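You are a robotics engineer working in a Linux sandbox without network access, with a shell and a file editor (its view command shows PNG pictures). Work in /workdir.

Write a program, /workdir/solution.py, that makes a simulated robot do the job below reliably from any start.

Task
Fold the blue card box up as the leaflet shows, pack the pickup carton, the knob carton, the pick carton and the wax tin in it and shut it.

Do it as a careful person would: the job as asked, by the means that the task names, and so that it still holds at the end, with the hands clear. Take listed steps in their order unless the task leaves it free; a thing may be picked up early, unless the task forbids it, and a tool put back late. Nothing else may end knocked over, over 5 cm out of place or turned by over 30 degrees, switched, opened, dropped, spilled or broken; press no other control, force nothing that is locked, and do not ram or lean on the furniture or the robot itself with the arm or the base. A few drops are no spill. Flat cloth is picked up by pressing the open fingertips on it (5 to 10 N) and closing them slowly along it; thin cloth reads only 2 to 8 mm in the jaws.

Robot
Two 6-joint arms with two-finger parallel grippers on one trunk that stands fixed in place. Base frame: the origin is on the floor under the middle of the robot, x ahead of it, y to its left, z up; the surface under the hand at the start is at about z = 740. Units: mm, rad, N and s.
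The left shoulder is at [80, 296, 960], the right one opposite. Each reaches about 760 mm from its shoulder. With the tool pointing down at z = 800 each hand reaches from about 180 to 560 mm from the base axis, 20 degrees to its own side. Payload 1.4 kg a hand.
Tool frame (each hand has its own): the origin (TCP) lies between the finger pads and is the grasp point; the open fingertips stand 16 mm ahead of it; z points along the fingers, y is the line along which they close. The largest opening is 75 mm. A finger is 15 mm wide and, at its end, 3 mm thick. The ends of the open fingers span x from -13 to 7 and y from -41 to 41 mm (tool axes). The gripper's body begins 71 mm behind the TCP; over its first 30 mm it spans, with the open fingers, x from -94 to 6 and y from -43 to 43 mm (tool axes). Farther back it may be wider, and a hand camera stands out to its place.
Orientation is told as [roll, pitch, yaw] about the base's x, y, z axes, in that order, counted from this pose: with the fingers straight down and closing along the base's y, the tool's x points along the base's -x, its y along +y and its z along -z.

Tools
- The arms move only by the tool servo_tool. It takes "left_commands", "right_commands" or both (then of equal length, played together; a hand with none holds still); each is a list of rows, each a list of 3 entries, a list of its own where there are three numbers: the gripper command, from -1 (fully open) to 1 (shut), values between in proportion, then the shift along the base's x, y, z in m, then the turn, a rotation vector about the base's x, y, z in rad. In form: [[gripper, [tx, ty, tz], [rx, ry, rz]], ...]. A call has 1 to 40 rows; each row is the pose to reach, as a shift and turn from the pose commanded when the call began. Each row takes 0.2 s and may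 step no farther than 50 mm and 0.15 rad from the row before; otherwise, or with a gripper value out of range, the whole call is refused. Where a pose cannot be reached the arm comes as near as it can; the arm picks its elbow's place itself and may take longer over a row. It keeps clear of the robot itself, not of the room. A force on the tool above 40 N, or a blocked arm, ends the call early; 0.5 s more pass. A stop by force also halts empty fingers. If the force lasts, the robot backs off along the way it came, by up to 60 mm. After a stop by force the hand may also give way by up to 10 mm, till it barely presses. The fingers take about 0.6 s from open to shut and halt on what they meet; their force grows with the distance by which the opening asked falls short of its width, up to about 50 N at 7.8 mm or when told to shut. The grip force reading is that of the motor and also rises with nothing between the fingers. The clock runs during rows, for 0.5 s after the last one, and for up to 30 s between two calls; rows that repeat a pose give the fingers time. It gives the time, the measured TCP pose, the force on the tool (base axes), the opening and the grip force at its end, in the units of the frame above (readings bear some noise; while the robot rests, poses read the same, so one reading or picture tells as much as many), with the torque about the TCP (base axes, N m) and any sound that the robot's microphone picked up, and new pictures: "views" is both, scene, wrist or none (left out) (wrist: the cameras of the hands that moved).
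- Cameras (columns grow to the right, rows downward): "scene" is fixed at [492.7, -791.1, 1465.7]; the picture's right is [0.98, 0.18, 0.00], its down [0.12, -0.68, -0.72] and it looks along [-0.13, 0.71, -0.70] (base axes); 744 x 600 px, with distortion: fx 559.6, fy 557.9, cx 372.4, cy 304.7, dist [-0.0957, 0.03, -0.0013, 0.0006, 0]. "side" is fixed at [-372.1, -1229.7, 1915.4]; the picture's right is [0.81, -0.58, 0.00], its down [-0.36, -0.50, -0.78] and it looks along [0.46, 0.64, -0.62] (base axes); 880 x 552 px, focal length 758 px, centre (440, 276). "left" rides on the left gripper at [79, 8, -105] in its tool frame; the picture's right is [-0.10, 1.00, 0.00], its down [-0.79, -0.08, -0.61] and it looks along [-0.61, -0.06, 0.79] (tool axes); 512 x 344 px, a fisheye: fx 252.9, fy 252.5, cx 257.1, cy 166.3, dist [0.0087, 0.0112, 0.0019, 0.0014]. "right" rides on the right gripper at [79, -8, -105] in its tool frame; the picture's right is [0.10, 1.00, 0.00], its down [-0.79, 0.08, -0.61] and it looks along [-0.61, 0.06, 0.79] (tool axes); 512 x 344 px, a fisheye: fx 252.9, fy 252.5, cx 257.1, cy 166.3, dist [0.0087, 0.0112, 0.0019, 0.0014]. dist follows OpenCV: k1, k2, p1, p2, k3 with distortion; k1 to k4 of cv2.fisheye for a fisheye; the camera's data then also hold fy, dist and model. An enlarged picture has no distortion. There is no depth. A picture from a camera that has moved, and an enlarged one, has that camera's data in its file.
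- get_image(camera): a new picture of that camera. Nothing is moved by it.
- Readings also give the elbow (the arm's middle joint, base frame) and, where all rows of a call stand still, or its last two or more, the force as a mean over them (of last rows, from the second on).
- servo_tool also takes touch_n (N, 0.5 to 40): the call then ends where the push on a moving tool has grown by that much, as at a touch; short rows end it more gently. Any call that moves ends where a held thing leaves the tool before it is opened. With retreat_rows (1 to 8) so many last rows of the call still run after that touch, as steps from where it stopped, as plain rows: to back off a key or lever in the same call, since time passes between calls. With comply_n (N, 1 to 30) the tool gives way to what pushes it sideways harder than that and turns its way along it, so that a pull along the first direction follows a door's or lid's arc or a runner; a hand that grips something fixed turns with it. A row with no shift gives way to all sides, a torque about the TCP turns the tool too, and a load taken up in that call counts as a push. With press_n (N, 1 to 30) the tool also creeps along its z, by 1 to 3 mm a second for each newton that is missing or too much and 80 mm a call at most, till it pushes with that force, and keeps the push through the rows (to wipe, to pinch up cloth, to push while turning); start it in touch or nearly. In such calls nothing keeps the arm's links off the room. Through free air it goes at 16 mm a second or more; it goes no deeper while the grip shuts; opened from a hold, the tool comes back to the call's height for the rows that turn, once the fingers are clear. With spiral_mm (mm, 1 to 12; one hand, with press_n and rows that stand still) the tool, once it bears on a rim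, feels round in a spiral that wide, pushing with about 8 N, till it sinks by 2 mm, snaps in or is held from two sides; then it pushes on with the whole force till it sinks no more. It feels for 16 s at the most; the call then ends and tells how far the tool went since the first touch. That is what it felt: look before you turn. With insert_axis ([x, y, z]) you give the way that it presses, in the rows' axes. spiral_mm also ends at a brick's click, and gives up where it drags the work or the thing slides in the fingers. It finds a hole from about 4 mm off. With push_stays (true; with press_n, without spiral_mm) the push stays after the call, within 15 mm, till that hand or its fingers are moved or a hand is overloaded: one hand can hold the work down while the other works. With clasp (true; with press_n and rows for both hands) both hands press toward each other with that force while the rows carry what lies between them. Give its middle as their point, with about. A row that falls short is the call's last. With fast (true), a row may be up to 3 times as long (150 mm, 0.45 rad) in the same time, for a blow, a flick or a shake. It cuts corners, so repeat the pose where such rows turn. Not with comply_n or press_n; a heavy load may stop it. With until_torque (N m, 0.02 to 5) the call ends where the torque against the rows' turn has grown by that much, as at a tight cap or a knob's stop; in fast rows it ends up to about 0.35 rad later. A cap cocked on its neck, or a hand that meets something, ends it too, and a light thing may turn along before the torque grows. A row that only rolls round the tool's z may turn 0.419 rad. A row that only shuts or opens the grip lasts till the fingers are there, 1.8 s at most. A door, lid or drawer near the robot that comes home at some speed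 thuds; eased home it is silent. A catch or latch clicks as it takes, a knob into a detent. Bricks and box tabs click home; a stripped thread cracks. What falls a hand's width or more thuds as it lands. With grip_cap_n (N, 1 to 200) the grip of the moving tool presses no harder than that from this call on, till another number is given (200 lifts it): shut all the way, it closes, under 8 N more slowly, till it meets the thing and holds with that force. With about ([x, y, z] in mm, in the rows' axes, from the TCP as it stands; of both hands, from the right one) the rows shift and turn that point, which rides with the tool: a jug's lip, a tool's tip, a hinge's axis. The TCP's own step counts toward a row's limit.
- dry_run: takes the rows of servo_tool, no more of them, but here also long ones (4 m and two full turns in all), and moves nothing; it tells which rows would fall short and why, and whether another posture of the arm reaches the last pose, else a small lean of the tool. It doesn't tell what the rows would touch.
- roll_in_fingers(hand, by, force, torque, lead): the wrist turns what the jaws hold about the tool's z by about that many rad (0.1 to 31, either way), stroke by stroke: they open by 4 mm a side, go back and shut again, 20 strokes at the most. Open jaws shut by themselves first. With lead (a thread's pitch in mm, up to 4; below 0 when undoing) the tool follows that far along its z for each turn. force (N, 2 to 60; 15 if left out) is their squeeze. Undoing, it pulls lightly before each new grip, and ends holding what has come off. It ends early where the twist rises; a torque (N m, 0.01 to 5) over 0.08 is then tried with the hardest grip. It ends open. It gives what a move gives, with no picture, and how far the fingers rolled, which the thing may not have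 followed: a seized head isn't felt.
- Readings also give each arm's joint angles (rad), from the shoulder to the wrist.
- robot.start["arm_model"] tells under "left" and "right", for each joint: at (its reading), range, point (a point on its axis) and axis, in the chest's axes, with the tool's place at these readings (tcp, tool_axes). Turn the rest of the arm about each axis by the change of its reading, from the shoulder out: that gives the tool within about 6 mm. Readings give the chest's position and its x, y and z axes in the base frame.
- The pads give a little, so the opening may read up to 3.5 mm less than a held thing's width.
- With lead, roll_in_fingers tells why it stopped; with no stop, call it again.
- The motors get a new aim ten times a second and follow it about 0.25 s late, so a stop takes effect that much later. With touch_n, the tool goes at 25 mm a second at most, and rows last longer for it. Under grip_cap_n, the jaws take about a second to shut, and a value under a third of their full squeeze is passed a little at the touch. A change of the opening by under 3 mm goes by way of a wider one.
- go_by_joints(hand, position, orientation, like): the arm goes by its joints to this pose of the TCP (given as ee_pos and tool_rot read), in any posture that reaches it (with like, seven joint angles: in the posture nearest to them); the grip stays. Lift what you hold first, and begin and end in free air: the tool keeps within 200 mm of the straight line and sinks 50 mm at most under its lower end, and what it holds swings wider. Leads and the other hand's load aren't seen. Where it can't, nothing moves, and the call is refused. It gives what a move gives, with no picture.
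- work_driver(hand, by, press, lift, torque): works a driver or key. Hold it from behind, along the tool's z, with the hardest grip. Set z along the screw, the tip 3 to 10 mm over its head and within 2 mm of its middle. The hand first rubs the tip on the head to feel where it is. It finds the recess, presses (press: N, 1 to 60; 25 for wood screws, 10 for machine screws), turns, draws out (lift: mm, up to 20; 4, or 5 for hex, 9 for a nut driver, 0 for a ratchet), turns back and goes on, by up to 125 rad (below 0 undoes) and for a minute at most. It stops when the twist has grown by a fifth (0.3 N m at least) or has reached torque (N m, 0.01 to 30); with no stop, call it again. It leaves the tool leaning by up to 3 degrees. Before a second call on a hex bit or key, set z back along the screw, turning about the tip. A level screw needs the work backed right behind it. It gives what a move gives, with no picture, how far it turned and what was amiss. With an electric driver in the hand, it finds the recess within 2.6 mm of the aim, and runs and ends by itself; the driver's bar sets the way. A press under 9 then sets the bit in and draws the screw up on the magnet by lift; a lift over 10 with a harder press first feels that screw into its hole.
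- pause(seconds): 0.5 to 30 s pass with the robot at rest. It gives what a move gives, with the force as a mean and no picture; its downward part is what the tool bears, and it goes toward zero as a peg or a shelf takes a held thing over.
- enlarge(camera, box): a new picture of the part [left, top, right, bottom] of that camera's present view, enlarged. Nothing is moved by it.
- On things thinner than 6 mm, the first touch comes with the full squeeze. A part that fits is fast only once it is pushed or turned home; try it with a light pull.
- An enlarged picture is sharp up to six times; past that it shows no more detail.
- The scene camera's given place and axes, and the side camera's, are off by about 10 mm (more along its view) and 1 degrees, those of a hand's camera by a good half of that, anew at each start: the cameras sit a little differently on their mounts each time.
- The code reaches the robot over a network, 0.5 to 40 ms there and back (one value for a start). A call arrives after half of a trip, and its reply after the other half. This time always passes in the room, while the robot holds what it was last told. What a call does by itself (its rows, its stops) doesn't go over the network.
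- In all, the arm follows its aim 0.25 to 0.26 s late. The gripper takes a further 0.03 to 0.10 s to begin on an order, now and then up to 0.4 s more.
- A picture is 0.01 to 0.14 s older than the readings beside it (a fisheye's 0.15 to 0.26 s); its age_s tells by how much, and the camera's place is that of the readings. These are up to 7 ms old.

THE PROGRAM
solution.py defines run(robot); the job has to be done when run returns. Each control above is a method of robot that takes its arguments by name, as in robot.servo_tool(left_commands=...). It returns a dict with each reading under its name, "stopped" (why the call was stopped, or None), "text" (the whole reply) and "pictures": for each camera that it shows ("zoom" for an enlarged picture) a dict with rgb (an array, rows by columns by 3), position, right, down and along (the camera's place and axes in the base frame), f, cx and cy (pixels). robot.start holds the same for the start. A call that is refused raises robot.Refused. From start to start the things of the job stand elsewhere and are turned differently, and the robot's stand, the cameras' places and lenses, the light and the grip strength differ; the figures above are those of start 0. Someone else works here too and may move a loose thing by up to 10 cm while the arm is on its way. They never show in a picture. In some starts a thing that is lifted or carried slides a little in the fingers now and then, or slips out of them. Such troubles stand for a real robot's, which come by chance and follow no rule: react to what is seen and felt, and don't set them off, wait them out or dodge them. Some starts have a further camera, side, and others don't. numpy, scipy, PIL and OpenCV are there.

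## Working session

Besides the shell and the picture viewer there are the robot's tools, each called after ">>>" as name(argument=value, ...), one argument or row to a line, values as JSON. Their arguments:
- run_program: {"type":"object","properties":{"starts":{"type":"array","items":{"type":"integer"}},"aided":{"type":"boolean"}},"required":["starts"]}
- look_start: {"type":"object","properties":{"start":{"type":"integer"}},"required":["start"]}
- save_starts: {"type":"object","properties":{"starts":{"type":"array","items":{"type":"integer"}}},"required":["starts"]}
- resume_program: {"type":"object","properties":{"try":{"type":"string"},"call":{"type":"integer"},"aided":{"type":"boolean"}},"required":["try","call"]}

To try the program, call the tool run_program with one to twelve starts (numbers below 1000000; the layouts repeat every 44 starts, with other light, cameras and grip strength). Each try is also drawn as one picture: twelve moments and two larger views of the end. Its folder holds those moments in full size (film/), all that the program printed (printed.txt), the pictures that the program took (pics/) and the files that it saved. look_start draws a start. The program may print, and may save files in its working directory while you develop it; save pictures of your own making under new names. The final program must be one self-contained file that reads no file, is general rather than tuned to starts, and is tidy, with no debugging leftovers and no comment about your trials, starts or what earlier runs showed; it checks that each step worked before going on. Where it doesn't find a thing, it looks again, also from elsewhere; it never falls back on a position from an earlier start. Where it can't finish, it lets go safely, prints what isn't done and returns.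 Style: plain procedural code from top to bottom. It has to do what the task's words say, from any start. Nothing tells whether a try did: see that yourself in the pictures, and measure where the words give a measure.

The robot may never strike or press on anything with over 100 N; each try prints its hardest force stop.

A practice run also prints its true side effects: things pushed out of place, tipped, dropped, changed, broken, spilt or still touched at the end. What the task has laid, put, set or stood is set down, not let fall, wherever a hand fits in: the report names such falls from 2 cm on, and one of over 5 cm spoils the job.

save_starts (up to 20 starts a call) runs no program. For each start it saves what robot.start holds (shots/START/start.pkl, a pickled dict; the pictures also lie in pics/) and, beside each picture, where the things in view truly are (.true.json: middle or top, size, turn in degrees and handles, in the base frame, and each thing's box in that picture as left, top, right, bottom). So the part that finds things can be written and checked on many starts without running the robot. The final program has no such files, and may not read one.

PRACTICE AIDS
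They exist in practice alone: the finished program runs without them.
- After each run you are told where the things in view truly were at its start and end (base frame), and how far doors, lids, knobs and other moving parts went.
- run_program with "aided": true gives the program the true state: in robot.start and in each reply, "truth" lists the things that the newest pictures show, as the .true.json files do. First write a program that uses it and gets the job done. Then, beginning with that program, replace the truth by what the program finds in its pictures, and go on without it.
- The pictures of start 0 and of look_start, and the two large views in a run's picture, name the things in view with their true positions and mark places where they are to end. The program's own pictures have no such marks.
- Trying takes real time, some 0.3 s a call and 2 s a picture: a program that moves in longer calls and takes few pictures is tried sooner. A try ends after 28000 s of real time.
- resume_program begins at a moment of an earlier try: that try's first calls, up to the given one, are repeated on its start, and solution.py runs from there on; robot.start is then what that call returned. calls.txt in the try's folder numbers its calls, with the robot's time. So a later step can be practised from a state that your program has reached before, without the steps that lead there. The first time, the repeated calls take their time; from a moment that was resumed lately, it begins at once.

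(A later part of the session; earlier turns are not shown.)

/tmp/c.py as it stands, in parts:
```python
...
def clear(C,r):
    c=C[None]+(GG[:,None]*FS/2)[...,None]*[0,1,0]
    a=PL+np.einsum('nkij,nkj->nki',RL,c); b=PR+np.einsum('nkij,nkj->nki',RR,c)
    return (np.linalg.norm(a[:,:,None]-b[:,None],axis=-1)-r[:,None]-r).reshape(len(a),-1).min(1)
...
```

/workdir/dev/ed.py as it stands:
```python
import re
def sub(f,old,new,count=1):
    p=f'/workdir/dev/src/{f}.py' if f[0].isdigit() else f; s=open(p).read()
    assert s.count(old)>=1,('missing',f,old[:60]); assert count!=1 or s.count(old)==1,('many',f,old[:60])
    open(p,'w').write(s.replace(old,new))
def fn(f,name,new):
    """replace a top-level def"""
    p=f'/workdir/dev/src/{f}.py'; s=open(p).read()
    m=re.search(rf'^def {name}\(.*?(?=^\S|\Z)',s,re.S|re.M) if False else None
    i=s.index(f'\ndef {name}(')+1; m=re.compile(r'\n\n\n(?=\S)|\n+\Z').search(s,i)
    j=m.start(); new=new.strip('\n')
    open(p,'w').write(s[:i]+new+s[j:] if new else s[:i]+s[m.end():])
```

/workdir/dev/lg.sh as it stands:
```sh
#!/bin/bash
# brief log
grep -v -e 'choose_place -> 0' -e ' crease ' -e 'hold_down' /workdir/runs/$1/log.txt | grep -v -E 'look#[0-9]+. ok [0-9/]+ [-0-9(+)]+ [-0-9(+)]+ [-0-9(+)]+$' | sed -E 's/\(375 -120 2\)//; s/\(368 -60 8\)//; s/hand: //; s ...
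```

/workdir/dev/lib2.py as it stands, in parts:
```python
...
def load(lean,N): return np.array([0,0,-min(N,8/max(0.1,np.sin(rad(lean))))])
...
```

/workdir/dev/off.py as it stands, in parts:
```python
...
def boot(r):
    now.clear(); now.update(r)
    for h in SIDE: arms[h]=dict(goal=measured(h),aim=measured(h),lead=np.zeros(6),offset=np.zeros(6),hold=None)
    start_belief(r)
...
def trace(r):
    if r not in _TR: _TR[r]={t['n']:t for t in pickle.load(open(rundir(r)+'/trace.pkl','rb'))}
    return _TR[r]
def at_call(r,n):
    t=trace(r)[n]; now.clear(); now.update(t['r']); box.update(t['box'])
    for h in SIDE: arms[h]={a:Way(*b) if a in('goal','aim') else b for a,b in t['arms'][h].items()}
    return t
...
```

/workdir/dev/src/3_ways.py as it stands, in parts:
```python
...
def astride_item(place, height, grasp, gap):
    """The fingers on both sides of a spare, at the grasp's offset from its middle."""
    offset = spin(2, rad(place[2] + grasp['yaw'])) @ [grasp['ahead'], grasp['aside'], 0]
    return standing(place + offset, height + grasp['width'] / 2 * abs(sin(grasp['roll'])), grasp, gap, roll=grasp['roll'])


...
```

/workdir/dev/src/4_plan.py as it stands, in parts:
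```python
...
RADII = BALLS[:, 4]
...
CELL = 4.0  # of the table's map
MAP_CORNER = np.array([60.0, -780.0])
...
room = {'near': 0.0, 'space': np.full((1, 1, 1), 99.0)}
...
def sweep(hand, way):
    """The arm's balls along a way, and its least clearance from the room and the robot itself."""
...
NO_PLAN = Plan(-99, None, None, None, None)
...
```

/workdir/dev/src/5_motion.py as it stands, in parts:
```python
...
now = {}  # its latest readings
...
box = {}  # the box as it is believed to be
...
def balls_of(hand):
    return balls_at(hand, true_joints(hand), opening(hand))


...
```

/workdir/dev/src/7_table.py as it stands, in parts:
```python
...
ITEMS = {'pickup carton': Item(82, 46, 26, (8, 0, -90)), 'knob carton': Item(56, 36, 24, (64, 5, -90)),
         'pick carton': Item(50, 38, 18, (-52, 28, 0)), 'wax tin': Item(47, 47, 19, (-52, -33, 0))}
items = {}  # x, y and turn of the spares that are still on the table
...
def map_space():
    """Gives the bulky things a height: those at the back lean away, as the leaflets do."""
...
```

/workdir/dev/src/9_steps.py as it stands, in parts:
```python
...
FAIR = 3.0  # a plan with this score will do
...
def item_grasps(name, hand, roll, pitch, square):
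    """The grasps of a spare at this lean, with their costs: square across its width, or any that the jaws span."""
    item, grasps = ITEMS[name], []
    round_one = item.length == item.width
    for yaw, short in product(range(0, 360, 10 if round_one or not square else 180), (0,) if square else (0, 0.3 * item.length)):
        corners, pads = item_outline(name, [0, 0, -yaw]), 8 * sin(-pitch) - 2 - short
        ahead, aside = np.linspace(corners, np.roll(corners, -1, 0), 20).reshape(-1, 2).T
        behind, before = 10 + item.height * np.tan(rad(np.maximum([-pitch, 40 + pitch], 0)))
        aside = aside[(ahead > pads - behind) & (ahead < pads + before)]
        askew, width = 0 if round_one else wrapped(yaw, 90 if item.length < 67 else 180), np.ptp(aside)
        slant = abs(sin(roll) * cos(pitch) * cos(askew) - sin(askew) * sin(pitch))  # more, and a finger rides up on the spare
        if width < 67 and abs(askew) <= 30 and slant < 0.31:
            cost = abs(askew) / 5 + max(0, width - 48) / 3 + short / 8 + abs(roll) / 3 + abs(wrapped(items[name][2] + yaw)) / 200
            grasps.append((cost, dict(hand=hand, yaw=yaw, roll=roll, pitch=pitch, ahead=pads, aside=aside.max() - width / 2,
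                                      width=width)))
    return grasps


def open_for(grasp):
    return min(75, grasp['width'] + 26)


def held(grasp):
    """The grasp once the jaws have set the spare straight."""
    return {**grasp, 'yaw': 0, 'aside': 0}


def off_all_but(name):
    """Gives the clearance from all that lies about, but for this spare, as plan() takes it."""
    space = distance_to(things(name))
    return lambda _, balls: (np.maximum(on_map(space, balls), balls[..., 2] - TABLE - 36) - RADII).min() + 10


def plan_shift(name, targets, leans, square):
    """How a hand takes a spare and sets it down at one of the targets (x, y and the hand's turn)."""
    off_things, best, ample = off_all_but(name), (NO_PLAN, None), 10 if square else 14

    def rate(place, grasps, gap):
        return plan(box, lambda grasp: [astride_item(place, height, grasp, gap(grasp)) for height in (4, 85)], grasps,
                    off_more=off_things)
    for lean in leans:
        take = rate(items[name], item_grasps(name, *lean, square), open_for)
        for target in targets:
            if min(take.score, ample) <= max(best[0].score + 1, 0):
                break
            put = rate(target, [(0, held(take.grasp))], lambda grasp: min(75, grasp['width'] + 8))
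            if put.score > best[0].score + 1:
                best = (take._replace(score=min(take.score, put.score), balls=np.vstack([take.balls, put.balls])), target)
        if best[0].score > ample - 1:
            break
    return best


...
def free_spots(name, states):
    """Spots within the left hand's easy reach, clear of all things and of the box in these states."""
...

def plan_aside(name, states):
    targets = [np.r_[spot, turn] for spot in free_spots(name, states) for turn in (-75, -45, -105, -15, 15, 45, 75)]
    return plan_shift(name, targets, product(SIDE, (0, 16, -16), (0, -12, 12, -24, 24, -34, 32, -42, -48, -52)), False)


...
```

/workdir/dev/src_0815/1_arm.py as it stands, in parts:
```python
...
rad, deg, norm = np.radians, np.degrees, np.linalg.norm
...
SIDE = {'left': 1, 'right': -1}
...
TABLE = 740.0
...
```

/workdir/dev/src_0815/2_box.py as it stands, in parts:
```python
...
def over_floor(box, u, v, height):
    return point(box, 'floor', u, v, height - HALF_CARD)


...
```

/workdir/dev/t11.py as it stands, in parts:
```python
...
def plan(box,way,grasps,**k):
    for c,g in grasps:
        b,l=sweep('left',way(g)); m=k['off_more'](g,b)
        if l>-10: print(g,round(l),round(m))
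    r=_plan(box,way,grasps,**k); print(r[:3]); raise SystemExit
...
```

```bash
cd /workdir/dev; cat > t12.py <<'E'
exec(open('off.py').read())
boot(pickle.load(open('/workdir/shots/0/start.pkl','rb')))
S=pickle.load(open(f'/workdir/runs/102_start13/state7.pkl','rb'))
for a,b in ((belief,'belief'),(box,'box'),(items,'items'),(room,'room')): a.update(S[b])
map_space(); print(items, room['near'])
del items['pickup carton']
name='knob carton'; u,v,turn=ITEMS[name].slot
def slot(flip): return np.r_[over_floor(box, u, v, 0)[:2], box['turn'] + turn + flip]
for pl in ([286,362,165],[293,321,15],[290,327,167],[288,328,-105],[288,328,-75]):
    items[name]=np.array(pl,float)
    b,t=plan_shift(name, [slot(0), slot(180)], product(['left'], [0], (0, -12, -21, 12)), True)
    print(pl,f'{b.score:.1f}',b.grasp,t)
    off=off_all_but(name)
    for lean in (0,-12,-21,12):
      for c,g in item_grasps(name,'left',0,lean,True):
        bl,l=sweep('left',[astride_item(items[name],h,g,open_for(g)) for h in (4,85)])
        print('   ',lean,g['yaw'],round(l),round(off(g,bl)), [round(sweep('left',[astride_item(slot(f),h,held(g),50) for h in (4,85)])[1]) for f in (0,180)],[round(plan(box, lambda grasp: [astride_item(slot(f), height, grasp, 44) for height in (4, 85)], [(0,held(g))],off_more=off).score) for f in (0,180)])
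E
python3 t12.py
```

```text
{'pickup carton': array([485. , 178.8, 105. ]), 'knob carton': array([286.3, 360.2, 163.8]), 'pick carton': array([290.5, 146.3,   5.7]), 'wax tin': array([314.7, 236.7,  47.2])} 232.0
[286, 362, 165] -99.0 None None
    0 0 -112 61 [-70, -89] [-70, -89]
    0 180 -14 29 [-70, -89] [-70, -89]
    -12 0 -136 47 [-1, -103] [-1, -103]
    -12 180 -7 37 [-1, -103] [-1, -103]
    -21 0 -153 42 [49, -115] [8, -115]
    -21 180 -21 45 [49, -115] [8, -115]
    12 0 -87 64 [-143, -80] [-143, -80]
    12 180 -31 19 [-143, -80] [-143, -80]
[293, 321, 15] -99.0 None None
    0 0 -14 22 [-70, -89] [-70, -89]
    0 180 -209 30 [-70, -89] [-70, -89]
    -12 0 0 30 [-1, -103] [-1, -103]
    -12 180 -217 30 [-1, -103] [-1, -103]
    -21 0 -16 29 [49, -115] [8, -115]
    -21 180 -223 29 [49, -115] [8, -115]
    12 0 -31 15 [-143, -80] [-143, -80]
    12 180 -200 29 [-143, -80] [-143, -80]
[290, 327, 167] -99.0 None None
    0 0 -162 36 [-70, -89] [-70, -89]
    0 180 -14 25 [-70, -89] [-70, -89]
    -12 0 -178 32 [-1, -103] [-1, -103]
    -12 180 -4 27 [-1, -103] [-1, -103]
    -21 0 -190 30 [49, -115] [8, -115]
    -21 180 -20 33 [49, -115] [8, -115]
    12 0 -144 43 [-143, -80] [-143, -80]
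    12 180 -31 19 [-143, -80] [-143, -80]
[288, 328, -105] 7.9 {'hand': 'left', 'yaw': 180, 'roll': 0, 'pitch': -21, 'ahead': np.float64(0.8669435963624021), 'aside': np.float64(0.0), 'width': np.float64(36.00000000000001)} [432.2 -49.1 -82. ]
    0 0 27 23 [-70, -89] [-70, -89]
    0 180 7 29 [-70, -89] [-70, -89]
    -12 0 16 31 [-1, -103] [-1, -103]
    -12 180 18 31 [-1, -103] [-1, -103]
    -21 0 -14 30 [49, -115] [8, -115]
    -21 180 24 33 [49, -115] [8, -115]
    12 0 30 16 [-143, -80] [-143, -80]
    12 180 4 19 [-143, -80] [-143, -80]
[288, 328, -75] 7.9 {'hand': 'left', 'yaw': 0, 'roll': 0, 'pitch': -21, 'ahead': np.float64(0.8669435963624021), 'aside': np.float64(0.0), 'width': np.float64(36.0)} [432.2 -49.1 -82. ]
    0 0 16 29 [-70, -89] [-70, -89]
    0 180 27 34 [-70, -89] [-70, -89]
    -12 0 19 31 [-1, -103] [-1, -103]
    -12 180 23 32 [-1, -103] [-1, -103]
    -21 0 24 33 [49, -115] [8, -115]
    -21 180 20 30 [49, -115] [8, -115]
    12 0 13 21 [-143, -80] [-143, -80]
    12 180 30 36 [-143, -80] [-143, -80]
```

View /workdir/runs/102_start13/film/11_1410s.png

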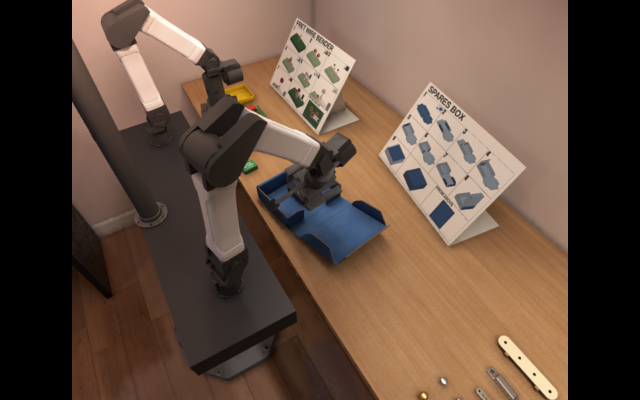

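```bash
cd /workdir/dev; cp -r src src_0920; cat > /tmp/e.py <<'E'
exec(open('ed.py').read())
sub('9_steps',"""aside=aside.max() - width / 2,
                                      width=width)))""","""aside=aside.max() - width / 2,
                                      width=width, straight=0 if round_one else yaw - askew)))""")
sub('9_steps',"""    return {**grasp, 'yaw': 0, 'aside': 0}""","""    return {**grasp, 'yaw': grasp['straight'], 'aside': 0}""")
sub('9_steps','''sets it down at one of the targets (x, y and the hand's turn)."""''','''sets it down at one of the targets (x, y and turn)."""''')
sub('9_steps',"""    return plan_shift(name, targets, product(SIDE, (0, 16, -16), (0, -12, 12, -24, 24, -34, 32, -42, -48, -52)), False)""","""XX""")
fn('9_steps','plan_aside','''def is_handy(name, place):
    """Whether the left hand can take a spare from this place at the leans that packing needs."""
    return all(any(sweep('left', [astride_item(place, height, grasp, 75) for height in (4, 85)])[1] > 3 * FAIR
                   for _, grasp in item_grasps(name, 'left', 0, pitch, True)[::1 if 'carton' in name else 4])
               for pitch in (-12, -21))


def plan_aside(name, states):
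    """How to take a spare to a free spot: if possible, to one from which it can be packed."""
    places = [np.r_[spot, turn] for spot in free_spots(name, states) for turn in (-75, -45, -105, -15, 15, 45)]
    leans = list(product(SIDE, (0, 16, -16), (0, -12, 12, -24, 24, -34, 32, -42, -48, -52)))
    best = (NO_PLAN, None)
    for chosen in ([place for place in places if is_handy(name, place)], places):
        if best[0].score < FAIR:
            targets = [place + [0, 0, flip] for place in chosen for flip in (0, 180)]
            best = max(best, plan_shift(name, targets, leans, False), key=lambda option: option[0].score)
    return best''')
sub('9_steps',"(0, -12, -21, 12)), True)","(0, -12, -21, 12, -28)), True)")
E
python3 /tmp/e.py; grep -n "XX" src/9_steps*; cat > t12.py <<'E'
exec(open('off.py').read())
boot(pickle.load(open('/workdir/shots/0/start.pkl','rb')))
for r,k in (('102_start13',7),('102_start13',1),('102_start18',1),('102_start8',1),('101_start3',1),('101_start47',1)):
  S=pickle.load(open(f'/workdir/runs/{r}/state{k}.pkl','rb')); items.clear()
  for a,b in ((belief,'belief'),(box,'box'),(items,'items'),(room,'room')): a.update(S[b])
  map_space()
  for name in ITEMS:
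    t0=time.time(); b,e=plan_aside(name,())
    print(r,k,name,items[name],f'{b.score:.0f}',b.grasp and [v if isinstance(v,str) else round(v) for k,v in b.grasp.items()],e,e is not None and is_handy(name,e),f'{time.time()-t0:.1f}s')
E
python3 t12.py
```

```text
102_start13 7 pickup carton [485.  178.8 105. ] 22 ['left', 180, 0, 0, -2, 0, 46, 180] [488. 180. 105.] True 0.2s
102_start13 7 knob carton [286.3 360.2 163.8] 15 ['left', 100, 0, 0, -2, 0, 61, 90] [300. 484.  45.] True 0.3s
102_start13 7 pick carton [290.5 146.3   5.7] 22 ['left', 0, 0, 0, -2, 0, 38, 0] [292. 152. -75.] True 0.2s
102_start13 7 wax tin [314.7 236.7  47.2] 21 ['left', 220, 0, 0, -2, 0, 46, 0] [316. 236. -75.] True 0.8s
102_start13 1 pickup carton [304.9 -34.9  76.2] 22 ['left', 180, 0, 0, -2, 0, 46, 180] [488. 176. 105.] True 0.2s
102_start13 1 knob carton [518.2  67.5 124.5] 18 ['left', 190, 0, -12, -17, 2, 42, 180] [520. 172. 105.] True 0.2s
102_start13 1 pick carton [290.5 146.3   5.7] 22 ['left', 0, 0, 0, -2, 0, 38, 0] [292. 172. -75.] True 0.2s
102_start13 1 wax tin [386.   69.1  48.3] 22 ['left', 310, 0, 0, -2, 0, 47, 0] [472. 172. -75.] True 0.7s
102_start18 1 pickup carton [692.4 139.1 117.8] 1 ['left', 200, 0, -52, 4, 4, 64, 180] [300. 232. 105.] True 1.2s
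102_start18 1 knob carton [509.3 188.1  -6.8] 20 ['left', 0, 0, 0, -19, 0, 36, 0] [508. 188. -75.] True 0.2s
102_start18 1 pick carton [273.6  28.5  38. ] 22 ['left', 0, 0, 0, -2, 0, 38, 0] [288. 172. -75.] True 0.2s
102_start18 1 wax tin [385.3 172.4   4.5] 22 ['left', 0, 0, 0, -2, 0, 46, 0] [384. 172. -75.] True 0.7s
102_start8 1 pickup carton [645.9 106.3  27. ] 17 ['left', 350, 0, -42, -21, -4, 51, 360] [496. 300.  75.] True 0.2s
102_start8 1 knob carton [543.1 214.2  35.7] 17 ['left', 200, 0, 0, -2, -2, 50, 180] [536. 216. -75.] True 0.2s
102_start8 1 pick carton [366.8 234.2 111.8] 22 ['left', 180, 0, 0, -2, 0, 38, 180] [368. 236. -75.] True 0.2s
102_start8 1 wax tin [665.  273.2  31.2] 18 ['left', 10, 0, -48, -10, 0, 47, 0] [528. 304. -15.] True 0.9s
101_start3 1 pickup carton [710.  106.2  45. ] -99 None None False 1.2s
101_start3 1 knob carton [555.9  91.7  28.9] 19 ['left', 270, 0, -24, 1, 0, 56, 270] [528. 272. 105.] True 0.3s
101_start3 1 pick carton [447.  143.2 102.8] 22 ['left', 180, 0, 0, -2, 0, 38, 180] [448. 172. 105.] True 0.2s
101_start3 1 wax tin [543.9 184.5  13.5] 21 ['left', 80, 0, 0, -2, 0, 46, 0] [ 532.  192. -105.] True 0.7s
101_start47 1 pickup carton [709.6 107.   45. ] -99 None None False 1.2s
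101_start47 1 knob carton [556.7  91.5  30. ] 19 ['left', 270, 0, -24, 1, 0, 56, 270] [532. 272. 105.] True 0.3s
101_start47 1 pick carton [446.7 143.6 105. ] 22 ['left', 180, 0, 0, -2, 0, 38, 180] [448. 172. 105.] True 0.2s
101_start47 1 wax tin [546.  184.4  22.9] 17 ['left', 70, 0, 0, -2, 0, 47, 0] [ 532.  192. -105.] True 0.7s
```

```bash
cd /workdir/dev; cat > t13.py <<'E'
exec(open('off.py').read())
r=sys.argv[1]; last={}
for n,t in trace(r).items():
    for x in t['r'].get('truth',[]):
        if 'centre' in x and 'blue' not in x['name'] and x['name'] not in ITEMS:
            c=np.r_[x['centre'],x.get('yaw',0)]
            if x['name'] not in last: print('first',n,x['name'],c)
            elif norm(c-last[x['name']][1])>1.5: print(last[x['name']][0],n,x['name'],last[x['name']][1],c)
            last[x['name']]=(n,c)
E
python3 t13.py 102_start18 | grep -v "^first" ; python3 t13.py 102_start18 | grep leaflet; ./lg.sh 102_start18 | grep -v " item " | sed 's/np.float64(\([-0-9]*\)[.0-9e-]*)/\1/g' | head -70
```

```text
1 1 small black nut [426. 387. 779. -90.] [426. 453. 779. -90.]
1 2 small black nut [426. 453. 779. -90.] [426. 387. 779. -90.]
2 2 small black nut [426. 387. 779. -90.] [426. 453. 779. -90.]
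2 2 brass guide roller [426. 387. 767. -90.] [426. 453. 767. -90.]
2 3 small black nut [426. 453. 779. -90.] [426. 387. 779. -90.]
3 3 small black nut [426. 387. 779. -90.] [426. 453. 779. -90.]
2 3 brass guide roller [426. 453. 767. -90.] [426. 387. 767. -90.]
3 3 brass guide roller [426. 387. 767. -90.] [426. 453. 767. -90.]
3 4 small black nut [426. 453. 779. -90.] [426. 387. 779. -90.]
4 4 small black nut [426. 387. 779. -90.] [426. 453. 779. -90.]
3 4 brass guide roller [426. 453. 767. -90.] [426. 387. 767. -90.]
4 5 small black nut [426. 453. 779. -90.] [426. 387. 779. -90.]
5 5 small black nut [426. 387. 779. -90.] [426. 453. 779. -90.]
5 6 small black nut [426. 453. 779. -90.] [426. 387. 779. -90.]
6 6 small black nut [426. 387. 779. -90.] [426. 453. 779. -90.]
6 7 small black nut [426. 453. 779. -90.] [426. 387. 779. -90.]
7 7 small black nut [426. 387. 779. -90.] [426. 453. 779. -90.]
7 8 small black nut [426. 453. 779. -90.] [426. 387. 779. -90.]
8 8 small black nut [426. 387. 779. -90.] [426. 453. 779. -90.]
8 11 small black nut [426. 453. 779. -90.] [426. 387. 779. -90.]
21 21 small black nut [426. 387. 779. -90.] [426. 453. 779. -90.]
21 22 small black nut [426. 453. 779. -90.] [426. 387. 779. -90.]
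22 22 small black nut [426. 387. 779. -90.] [426. 453. 779. -90.]
22 23 small black nut [426. 453. 779. -90.] [426. 387. 779. -90.]
23 23 small black nut [426. 387. 779. -90.] [426. 453. 779. -90.]
23 47 small black nut [426. 453. 779. -90.] [426. 387. 779. -90.]
47 47 small black nut [426. 387. 779. -90.] [426. 453. 779. -90.]
47 102 small black nut [426. 453. 779. -90.] [426. 387. 779. -90.]
102 102 small black nut [426. 387. 779. -90.] [426. 453. 779. -90.]
102 181 small black nut [426. 453. 779. -90.] [426. 387. 779. -90.]
227 227 small black nut [426. 387. 779. -90.] [426. 453. 779. -90.]
227 227 brass guide roller [426. 387. 767. -90.] [426. 453. 767. -90.]
227 233 small black nut [426. 453. 779. -90.] [426. 387. 779. -90.]
233 233 small black nut [426. 387. 779. -90.] [426. 453. 779. -90.]
227 233 brass guide roller [426. 453. 767. -90.] [426. 387. 767. -90.]
233 233 brass guide roller [426. 387. 767. -90.] [426. 453. 767. -90.]
233 461 small black nut [426. 453. 779. -90.] [426. 387. 779. -90.]
461 461 small black nut [426. 387. 779. -90.] [426. 453. 779. -90.]
233 461 brass guide roller [426. 453. 767. -90.] [426. 387. 767. -90.]
461 461 brass guide roller [426. 387. 767. -90.] [426. 453. 767. -90.]
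461 489 small black nut [426. 453. 779. -90.] [426. 387. 779. -90.]
489 489 small black nut [426. 387. 779. -90.] [426. 453. 779. -90.]
461 489 brass guide roller [426. 453. 767. -90.] [426. 387. 767. -90.]
489 489 brass guide roller [426. 387. 767. -90.] [426. 453. 767. -90.]
514 515 bender leaflet [677. 440. 873. -90.] [679. 440. 873. -89.]
489 517 small black nut [426. 453. 779. -90.] [426. 387. 779. -90.]
489 517 brass guide roller [426. 453. 767. -90.] [426. 387. 767. -90.]
639 639 small black nut [426. 387. 779. -90.] [426. 453. 779. -90.]
639 639 brass guide roller [426. 387. 767. -90.] [426. 453. 767. -90.]
first 81 box leaflet [ 744. -222.  873.  -94.]
first 509 bender leaflet [677. 440. 873. -90.]
514 515 bender leaflet [677. 440. 873. -90.] [679. 440. 873. -89.]
 0 0 == 0 finding the things cpu 0
 27 57 room 232.0 pickup[692. 139. 118.] knob c[509. 188. -7.] pick c[274. 28. 38.] wax ti[385. 172. 4.]
 27 57 == 1 the side walls cpu 9
 27 57 choose_place -> 1 (405 -170 -20) 3s
 27 57 fold side+ 86 157 164 
 27 57 make_room -> P(20 {right, flip: -1, along: 0, pitch: 3} None) 1s
 27 57 lift side+ right {right, flip: -1, along: 0, pitch: 3}
 46 90 look#14r ok 53/53 381(-4) -189(-1) -20(-0) S+=15/17
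 46 90 bend side+ 157 
 46 90 make_room -> P(18 {right, flip: -1, along: 0, pitch: 12} (-60, 50)) 1s
 67 125 overbend 11 calls 18N true 147
 71 135 look#17r ok 72/74 380(-5) -188(+0) -20(-0) S+=87/88 FE+=-20?/-17 BE+=-20?/-17
 71 135 fold side- 86 157 164 
 71 135 choose_place -> 1 (405 -170 -18) 7s
 71 135 move_box (405 -170 -18)
 73 144 look#18r ok 78/82 379(-6) -188(+0) -20(-0) FE+=-16/-17 BE+=-20?/-17
 80 154 look#19r ok 82/85 401(-7) -169(+1) -18(+0) BE+=-20?/-17
 80 154 make_room -> P(10 {right, flip: 1, along: 35, pitch: 3} None) 10s
 81 162 lift side- right {right, flip: 1, along: 35, pitch: 3}
 83 165 look#20r ok 80/83 402(-6) -168(+2) -18(+0) BE+=-20?
 101 189 look#21r ok 38/38 399(-9) -168(+1) -18(-1) BE+=-20? S-=17/16
 101 189 bend side- 157 
 101 189 make_room -> P(12 {right, flip: 1, along: -45, pitch: 0} (-20, 110)) 5s
 104 203 look#22l ok 72/74 400(-8) -172(-3) -18(-1) BE+=-19
 126 229 overbend 12 calls 19N true 149
 130 239 look#24r ok 75/118 405(-5) -171(-2) -17(-1) S-=92?/89 FE-=-20?/-19 BE-=-19/-20
 132 244 look#25r ok 95/103 404(-6) -172(-3) -17(-1) S-=90/89 FE-=-20?/-19
 132 244 == 2 the front ears cpu 33
 132 244 choose_place -> 1 (390 -120 2) 13s
 132 244 put_aside pick carton .
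 132 244 plan_aside -> P(22 {left, yaw: 0, roll: 0, pitch: 0, ahead: -2, aside: 0, width: 38} None) [288. 172. -75.] 0s
 132 244 pick_up pick carton {left, yaw: 0, roll: 0, pitch: 0, ahead: -2, aside: 0, width: 38}
 134 261 look#26l ok 105/106 404(-6) -172(-3) -17(-1) FE-=-20/-19
 139 268 put_down {left, yaw: 0, roll: 0, pitch: 0, ahead: -2, aside: 0, width: 38} . 0
 149 281 move_box (390 -120 2)
 159 294 make_room -> P(11 {left, pitch: -6} (0, -50)) 15s
 159 294 make_room -> P(19 {right, flip: 1, along: -18, pitch: -3} None) 0s
 160 299 lift inner right {right, flip: 1, along: -18, pitch: -3}
 180 327 look#32r ok 25/30 391(-8) -117(+1) 2(-0) IW=17?/14
 182 332 look#33l ok 74/81 392(-7) -119(-1) 2(-0) IW=15/14
 182 332 fold front ear+ 78 145 158 
 182 332 bend front ear+ 145 
 182 332 make_room -> P(18 {left, yaw: 0, lean: 20, pitch: -30} (0, -50)) 0s
 200 364 look#36l ok 63/65 395(-4) -122(-4) 2(+0) S+=81/76 FE+=86/86
 200 364 fold front ear- 78 145 158 
 200 364 bend front ear- 145 
 200 364 make_room -> P(15 {left, yaw: 0, lean: 20, pitch: 0} (0, -50)) 0s
 202 368 look#37r ok 91/100 393(-6) -122(-4) 2(-0) S+=80/76
 208 375 look#38l ok 98/100 393(-6) -123(-5) 2(+0) S+=80/76
 219 396 look#39l ok 129/139 393(-6) -122(-4) 2(+0) S+=80/76 S-=85/85 FE-=86/86
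 219 396 == 3 the front wall cpu 52
 219 396 roll_front
 219 396 make_room -> P(10 {left, pitch: -6} (0, -50)) 0s
 219 396 seat +
 226 410 seat -
 235 435 look#42r ok 99/106 394(-5) -121(-3) 2(+0) S-=91/90
 256 463 STOP stopped in row 5 (left hand): the held thing left the tool; the commanded pose is now the measured one
 270 482 squeeze_front -> True 0s
 272 486 press_front 0
 278 490 TEXT 01], [0.0, 1.0, 0.0], [-0.0001, 0.0, 1.0]] heard: click, click
 282 497 == 4 the back ears cpu 54
 282 497 fold back ear+ 83 150 162 
 282 497 bend back ear+ 150 
 282 497 make_room -> P(16 {right, yaw: 0, lean: 20, pitch: -30} (30, -20)) 1s
 297 530 look#47r ok 75/75 400(-2) -122(-2) 1(-1) S+=90/89 BE+=89/89
 297 530 fold back ear- 83 150 162 
 297 530 bend back ear- 150 
 297 530 make_room -> P(13 {right, yaw: 0, lean: 35, pitch: 0} (0, 15)) 3s
 316 566 look#50r ok 101/110 398(-4) -125(-4) 1(-1) S-=90/90 BE-=91/90
 316 566 == 5 the wings and the flap cpu 58
```

```bash
cd /workdir/dev; grep -v " item " ../runs/102_start18/log.txt | sed 's/np.float64(\([-0-9]*\)[.0-9e-]*)/\1/g' | awk '$1>=355 && $1<=375 || $1>=495 && $1<=560' | cut -c1-200; cat t4.py; cat > t14.py <<'E'
exec(open('off.py').read())
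r='102_start18'
for n,t in trace(r).items():
    if n>500:
      for x in t['r'].get('truth',[]):
        if x['name']=='bender leaflet': print(n,x); 
E
python3 t14.py | cut -c1-250 | head -20
```

```text
 358   639   overbend 6 calls 5N true 164
 362   648   look#56r ok 100/109 398(-4) -129(-6) 1(-0) W+=95/95
 362   648 fold wing- 89 164 170 (368 -60 8)
 362   648  crease wing- 164 (368 -60 8) 9
 362   648     choose_place -> 1 (383 -60 8) 9s
 362   648    move_box (383 -60 8)
 364   662      look#57r ok 70/90 397(-5) -127(-4) 1(-0)
 367   665     TEXT ched as far as the arm can: row 7 (row 7: the arm would meet the other arm; short by 10.0 mm and 0.0
 369   669     !! Setback the arm fell short
 369   669   back_off
 372   671    TEXT ched as far as the arm can: row 3 (row 3: the arm would meet the other arm; short by 8.0 mm and 0.0 
 496   906   look#75r ok 129/160 370(-4) -62(-5) 8(-0) WT=90/87
 506   924  look#76r ok 133/149 369(-4) -63(-6) 8(-0) WT=90/87 BW=13 LID=-0 FL=55/53
 506   924 == 7 packing cpu 98
 506   924 pack pickup carton
 506   924  put_aside pickup carton
 506   924    plan_aside -> P(1 {hand: left, yaw: 200, roll: 0, pitch: -52, ahead: 4, aside: 3, width: 63} None) [296. 280. -75.] 1s
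 506   924   pick_up pickup carton {hand: left, yaw: 200, roll: 0, pitch: -52, ahead: 4, aside: 3, width: 63}
 506   924    sight pickup carton
 508   929     look#77l ok 38/44 370(-3) -62(-5) 8(-0) WT=90/87
 516   939   put_down {hand: left, yaw: 200, roll: 0, pitch: -52, ahead: 4, aside: 3, width: 63} . 0
 524   951   sight pickup carton
 526   955    look#78l ok 91/94 369(-4) -60(-3) 8(-0)
 526   955  pick_up pickup carton {hand: left, yaw: 180, roll: 0, pitch: -12, ahead: -0, aside: 0, width: 46}
 528   961   look#79l ok 33/35 368(-5) -59(-2) 8(-0)
 535   969  put_down {hand: left, yaw: 180, roll: 0, pitch: -12, ahead: -0, aside: 0, width: 46} . 3
 537   972   look#80l ok 57/70 368(-5) -57(-0) 8(-0) WT=90/87
 545   982  look#81l ok 53/68 368(-5) -57(+0) 8(-0) WT=90/87
 545   982 pack knob carton
 545   982  pick_up knob carton {hand: left, yaw: 0, roll: 0, pitch: -12, ahead: -0, aside: 0, width: 36}
 547   986   look#82l ok 34/36 368(-5) -56(+1) 8(-0) WT=90/87
 554   994  put_down {hand: left, yaw: 0, roll: 0, pitch: -12, ahead: -0, aside: 0, width: 36} . 3
 556   998   look#83l ok 52/66 368(-5) -56(+1) 8(-0) WT=90/87
exec(open('off.py').read())
def cc(r,a,b):
    for n in range(a,b+1):
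        if n not in trace(r): continue
        t=at_call(r,n); hs=[h for h in SIDE if h+'_commands' in t['k']]
        if not hs: continue
        h=hs[0]; g,m=goal(h),true_pose(h); B={x:balls_at(x,joints_at(x,measured(x)),opening(x)) for x in SIDE}
        D=norm(B['left'][:,None]-B['right'][None],axis=-1)-RADII[:,None]-RADII; i,j=np.unravel_index(D.argmin(),D.shape)
        print(n,h[0],t['k'][h+'_commands'],'goal',g.p+g.R@TIP-[0,0,740],'true',m.p+m.R@TIP-[0,0,740],'z',m.R[:,2].round(2).tolist(),f"gap {m.gap:.0f} armdist {D.min():.0f} {i},{j}",(now.get('stopped') or '')[:30], *re.findall(r'would meet[^)]*',now['text'])[:1])
if __name__=='__main__': cc(sys.argv[1],int(sys.argv[2]),int(sys.argv[3]))
509 {'name': 'bender leaflet', 'centre': [677.0, 440.0, 873.0], 'size': [420.0, 193.0, 265.0], 'yaw': -90.0, 'tilt': 0, 'foot_top_z': [740.0, 1005.0]}
510 {'name': 'bender leaflet', 'centre': [677.0, 440.0, 873.0], 'size': [420.0, 193.0, 265.0], 'yaw': -90.0, 'tilt': 0, 'foot_top_z': [740.0, 1005.0]}
511 {'name': 'bender leaflet', 'centre': [677.0, 440.0, 873.0], 'size': [420.0, 193.0, 265.0], 'yaw': -90.0, 'tilt': 0, 'foot_top_z': [740.0, 1005.0]}
512 {'name': 'bender leaflet', 'centre': [677.0, 440.0, 873.0], 'size': [420.0, 193.0, 265.0], 'yaw': -90.0, 'tilt': 0, 'foot_top_z': [740.0, 1005.0]}
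513 {'name': 'bender leaflet', 'centre': [677.0, 440.0, 873.0], 'size': [420.0, 193.0, 265.0], 'yaw': -90.0, 'tilt': 0, 'foot_top_z': [740.0, 1005.0]}
514 {'name': 'bender leaflet', 'centre': [677.0, 440.0, 873.0], 'size': [420.0, 193.0, 265.0], 'yaw': -90.0, 'tilt': 0, 'foot_top_z': [740.0, 1005.0]}
515 {'name': 'bender leaflet', 'centre': [679.0, 440.0, 873.0], 'size': [420.0, 193.0, 265.0], 'yaw': -89.0, 'tilt': 0, 'foot_top_z': [740.0, 1005.0]}
516 {'name': 'bender leaflet', 'centre': [679.0, 440.0, 873.0], 'size': [420.0, 193.0, 265.0], 'yaw': -89.0, 'tilt': 0, 'foot_top_z': [740.0, 1005.0]}
```

```bash
cd /workdir/dev; python3 t4.py 102_start18 505 526 | cut -c1-220; cat ../runs/102_start18/printed.txt | tail; ls ../runs/102_start18/film; python3 t4.py 102_start18 360 385 | cut -c1-220;  grep -v " item " ../runs/102_start18/log.txt | sed 's/np.float64(\([-0-9]*\)[.0-9e-]*)/\1/g' | awk '$1>=369 && $1<=400' | cut -c1-200
```

```text
505 l 6 goal [367.6 -51.8  11. ] true [363.6 -49.    6.7] z [0.04, -0.46, -0.89] gap 0 armdist 282 8,20 
506 r 1 goal [ 369.4 -347.1  161.6] true [ 368.6 -348.   159.9] z [-0.03, 0.17, -0.98] gap 30 armdist 282 8,20 
507 l 13 goal [481.4 139.1 185.3] true [480.6 140.2 184.5] z [0.58, 0.0, -0.81] gap 74 armdist 389 33,20 
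508 l 1 goal [481.4 139.1 185.3] true [479.8 140.6 183.9] z [0.58, 0.0, -0.81] gap 74 armdist 390 33,20 
509 l 8 goal [697.7 132.9  77.9] true [698.7 133.6  78.8] z [0.59, -0.52, -0.62] gap 74 armdist 458 35,20 
510 l 2 goal [697.7 132.9  43.9] true [698.9 133.7  47.2] z [0.59, -0.52, -0.61] gap 74 armdist 464 35,20 
511 l 1 goal [697.7 132.9  43.9] true [696.9 133.7  42.9] z [0.59, -0.52, -0.62] gap 74 armdist 464 35,20 
512 l 1 goal [697.7 132.9  43.9] true [697.1 133.3  43.2] z [0.59, -0.52, -0.61] gap 74 armdist 463 35,20 
513 l 3 goal [697.7 132.9  15.9] true [695.2 133.8  23.4] z [0.58, -0.52, -0.62] gap 74 armdist 468 35,20 
514 l 2 goal [697.7 132.9  11.9] true [694.  134.   18.7] z [0.58, -0.52, -0.63] gap 74 armdist 469 35,50 
515 l 5 goal [697.7 132.9  11.9] true [696.8 133.3  20.2] z [0.59, -0.52, -0.62] gap 45 armdist 483 35,20 
516 l 6 goal [697.7 132.9  92.9] true [688.5 135.   74.1] z [0.56, -0.52, -0.65] gap 45 armdist 472 35,20 
517 l 16 goal [297.1 275.8  89.9] true [295.  278.1  86.1] z [0.19, -0.75, -0.63] gap 45 armdist 551 0,0 
518 l 3 goal [297.1 275.8  47.9] true [294.4 278.9  44.6] z [0.2, -0.75, -0.63] gap 45 armdist 559 0,0 
519 l 1 goal [297.1 275.8  47.9] true [294.3 276.6  44.9] z [0.2, -0.76, -0.62] gap 45 armdist 560 0,0 
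520 l 1 goal [297.1 275.8  47.9] true [295.1 276.8  45.4] z [0.2, -0.76, -0.62] gap 45 armdist 560 0,0 
521 l 5 goal [297.1 275.8   9.4] true [297.6 270.6  22.2] z [0.22, -0.79, -0.58] gap 45 armdist 568 0,0 
522 l 3 goal [297.1 275.8   9.4] true [298.8 270.7  22.6] z [0.22, -0.78, -0.58] gap 54 armdist 568 0,0 
523 l 2 goal [297.1 275.8  37.9] true [301.5 274.3  43.1] z [0.22, -0.77, -0.6] gap 54 armdist 562 0,0 
524 l 3 goal [297.1 275.8  89.9] true [298.5 273.5  94.5] z [0.22, -0.77, -0.6] gap 75 armdist 551 0,0 
525 l 16 goal [292.5 280.  114. ] true [291.8 280.5 115.6] z [-0.0, -0.0, -1.0] gap 75 armdist 532 0,0 
526 l 1 goal [292.5 280.  114. ] true [291.9 280.3 115.6] z [0.0, -0.0, -1.0] gap 75 armdist 532 0,0 
reached 9
00_0s.png
01_40s.png
02_84s.png
03_123s.png
04_183s.png
05_274s.png
06_384s.png
07_528s.png
08_737s.png
09_863s.png
10_1011s.png
11_1127s.png
360 r 10 goal [ 495.2 -346.3   86.1] true [ 494.1 -348.9   85.3] z [-0.03, -0.22, -0.98] gap 30 armdist 61 13,20 
361 l 5 goal [ 340.8 -311.4   11. ] true [ 339.4 -313.5    9.3] z [0.32, -0.56, -0.77] gap 0 armdist 62 13,20 
362 r 1 goal [ 495.2 -346.3   86.1] true [ 494.4 -348.9   85.4] z [-0.02, -0.22, -0.98] gap 30 armdist 61 13,20 
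363 r 18 goal [397.2 -50.5  86.5] true [396.9 -50.9  87. ] z [-0.0, -0.0, -1.0] gap 36 armdist 68 7,0 
364 r 1 goal [397.2 -50.5  86.5] true [396.7 -50.8  86.9] z [-0.0, -0.0, -1.0] gap 36 armdist 68 7,0 
365 r 4 goal [396.2 -48.6  26.5] true [396.2 -48.   27.4] z [0.0, 0.0, -1.0] gap 36 armdist 55 7,0 
366 r 6 goal [396.2 -48.6  26.5] true [396.5 -47.4  27.2] z [0.0, 0.0, -1.0] gap 9 armdist 56 7,0 
367 r 7 goal [372.1  17.3  25.5] true [375.9   6.3  27.9] z [0.0, 0.0, -1.0] gap 9 armdist 39 4,1  would meet the other arm; short by 10.0 mm and 0.017 rad
370 l 4 goal [ 339.8 -311.5    8.6] true [ 340.  -311.4    8.4] z [0.32, -0.55, -0.77] gap 0 armdist 41 4,1 
371 r 4 goal [376.7   5.8  28.5] true [376.9   5.5  28.6] z [0.0, 0.0, -1.0] gap 75 armdist 41 4,1 
372 l 7 goal [ 340.  -311.4  111.2] true [ 339.1 -308.6   36.1] z [0.32, -0.54, -0.78] gap 0 armdist 16 7,0  would meet the other arm; short by 8.0 mm and 0.0 rad
375 r 5 goal [376.9   5.3  90. ] true [375.3   3.7  86.5] z [-0.0, -0.01, -1.0] gap 75 armdist 29 7,0 
376 l 6 goal [ 339.4 -308.5  110.6] true [ 339.4 -306.6   60.3] z [0.32, -0.54, -0.78] gap 0 armdist 7 7,0  would meet the other arm; short by 9.0 mm and 0.0 rad
381 r 21 goal [ 273. -410.  234.] true [ 273.3 -411.6  234.7] z [-0.0, -0.01, -1.0] gap 75 armdist 64 8,39 
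382 l 25 goal [283.2  80.5 179. ] true [283.2  80.4 180.7] z [0.41, -0.39, -0.82] gap 0 armdist 331 19,0 
383 l 1 goal [283.2  80.5 179. ] true [283.4  81.6 180.6] z [0.41, -0.39, -0.82] gap 0 armdist 332 19,0 
384 r 20 goal [ 299.1 -304.7   48.3] true [ 298.4 -304.8   47.9] z [0.05, -0.05, -1.0] gap 68 armdist 235 35,6 
385 r 1 goal [ 299.1 -304.7   48.3] true [ 297.5 -304.8   47.6] z [0.05, -0.05, -1.0] gap 68 armdist 235 35,6 
 369   669     !! Setback the arm fell short
 369   669   back_off
 372   671    TEXT ched as far as the arm can: row 3 (row 3: the arm would meet the other arm; short by 8.0 mm and 0.0 
 376   676    TEXT ched as far as the arm can: row 3 (row 3: the arm would meet the other arm; short by 9.0 mm and 0.0 
 383   692    look#58l ok 103/109 389(-1) -70(-2) 7(+0)
 383   692     choose_place -> 0 (389 -70 7) 1s
 383   692    make_room -> P(11 {hand: right, flip: 1, along: 0, pitch: 3} None) 3s
 383   692   lift wing- right {hand: right, flip: 1, along: 0, pitch: 3}
 385   700     look#59r ok 82/85 387(-3) -73(-5) 7(-0)
```

View /workdir/runs/102_start18/film.png

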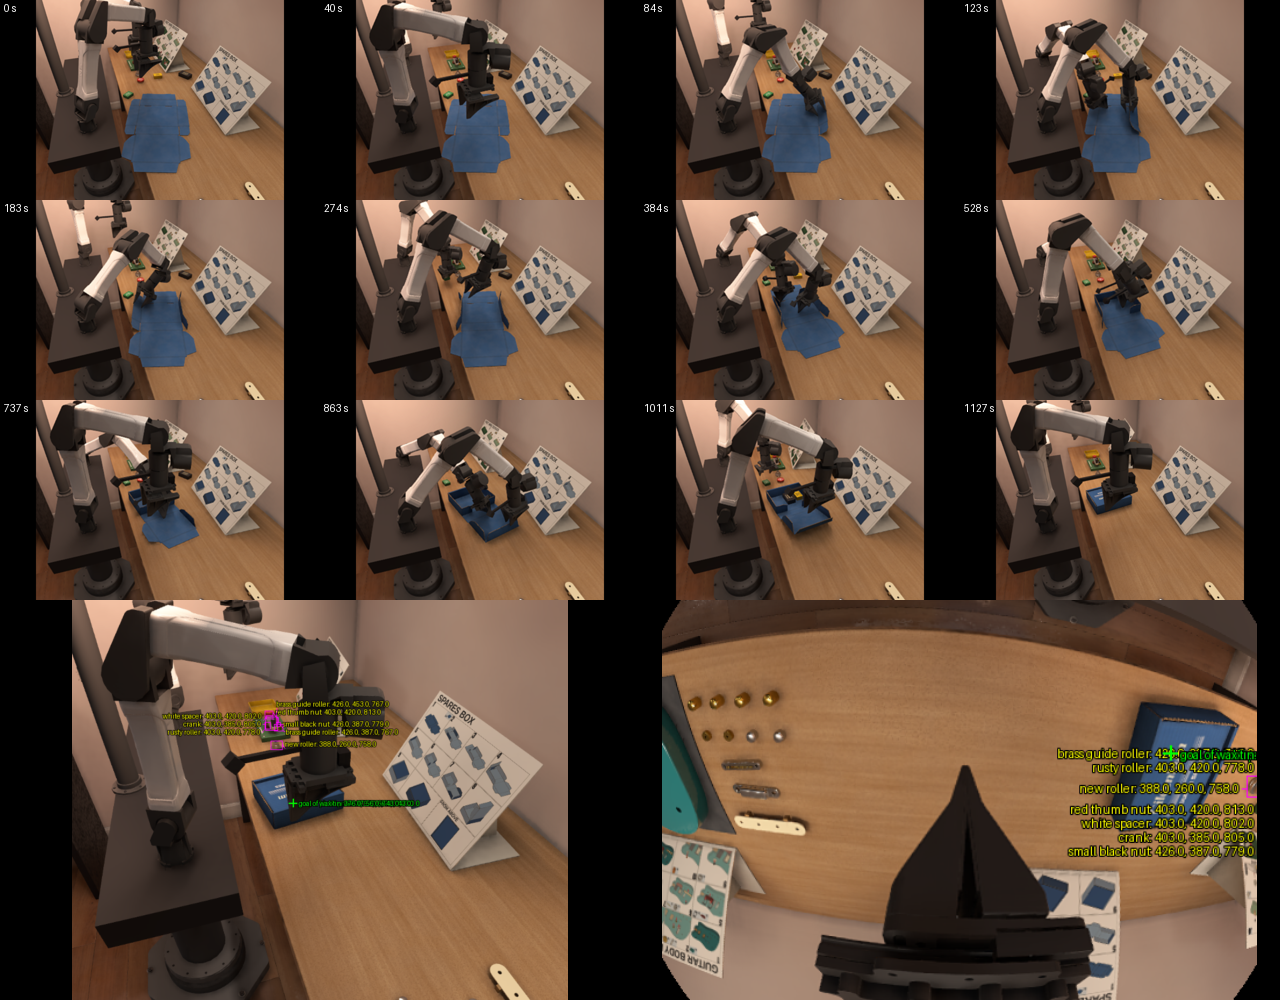

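```bash
cd /workdir/dev; python3 -c "
import cv2,numpy as np
a=[cv2.resize(cv2.imread('/workdir/runs/102_start18/film/'+f)[0:260,180:500],None,fx=2,fy=2,interpolation=cv2.INTER_CUBIC) for f in ('05_274s.png','10_1011s.png')]
cv2.imwrite('/tmp/m.png',np.hstack(a))"; cat > t15.py <<'E'
exec(open('off.py').read())
boot(pickle.load(open('/workdir/shots/0/start.pkl','rb')))
r='102_start18'
S=pickle.load(open(f'/workdir/runs/{r}/state7.pkl','rb'))
for a,b in ((belief,'belief'),(box,'box'),(items,'items'),(room,'room')): a.update(S[b])
map_space()
def leaf(b):
    # leaflet: foot x=580.5, y 230..650, rises 265 over ?
    return b
for n in range(508,519):
    at_call(r,n); B=balls_of('left')
    cells=np.moveaxis(B - np.r_[MAP_CORNER, TABLE], -1, 0) / (2 * CELL)
    sp=ndimage.map_coordinates(room['space'], cells, order=1, mode='nearest') - RADII
    i=sp.argmin(); print(n,'min',round(sp[i]),i,B[i],RADII[i],'F',now['left_wrist_force'])
im=(room['clutter']*120+room['seen']*60).astype(np.uint8); im=cv2.cvtColor(im,cv2.COLOR_GRAY2BGR)
top=(room['space']<0).sum(2)*8; T=cv2.resize(top.T.astype(np.float32),(200,350),interpolation=cv2.INTER_NEAREST); im[...,2]=np.clip(T,0,255)
def px(x,y): return (int((x-60)/4),int((y+780)/4))
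cv2.rectangle(im,px(580,230),px(773,650),(0,255,0),1)
cv2.imwrite('/tmp/m2.png',cv2.resize(im[170:],None,fx=4,fy=4,interpolation=cv2.INTER_NEAREST))
E
python3 t15.py
```

```text
508 min 187 38 [486.5 180.8 943.5] 3.0 F [4.1, -2.3, 0.6]
509 min 6 48 [686.5 209.7 868. ] 12.0 F [-7.5, 1.0, 0.9]
510 min 6 48 [686.9 209.9 836.2] 12.0 F [0.9, -0.2, 1.7]
511 min 6 48 [685.1 209.9 832.1] 12.0 F [1.8, -0.5, 1.3]
512 min 6 48 [685.2 209.5 832.2] 12.0 F [-0.4, 0.4, 1.5]
513 min 6 48 [683.8 209.9 812.7] 12.0 F [-7.0, 0.8, 5.5]
514 min 6 48 [682.6 210.3 807.8] 12.0 F [-10.5, 1.7, 7.1]
515 min 8 16 [664.2 209.  820.6] 11.0 F [-8.0, 0.6, 5.7]
516 min 9 16 [659.1 210.2 876.7] 11.0 F [-6.9, -0.3, -4.3]
517 min 50 42 [313.7 322.1 852.4] 6.5 F [0.3, -1.1, 1.1]
518 min 33 48 [313.1 344.1 834.9] 12.0 F [0.4, 0.1, 1.0]
```

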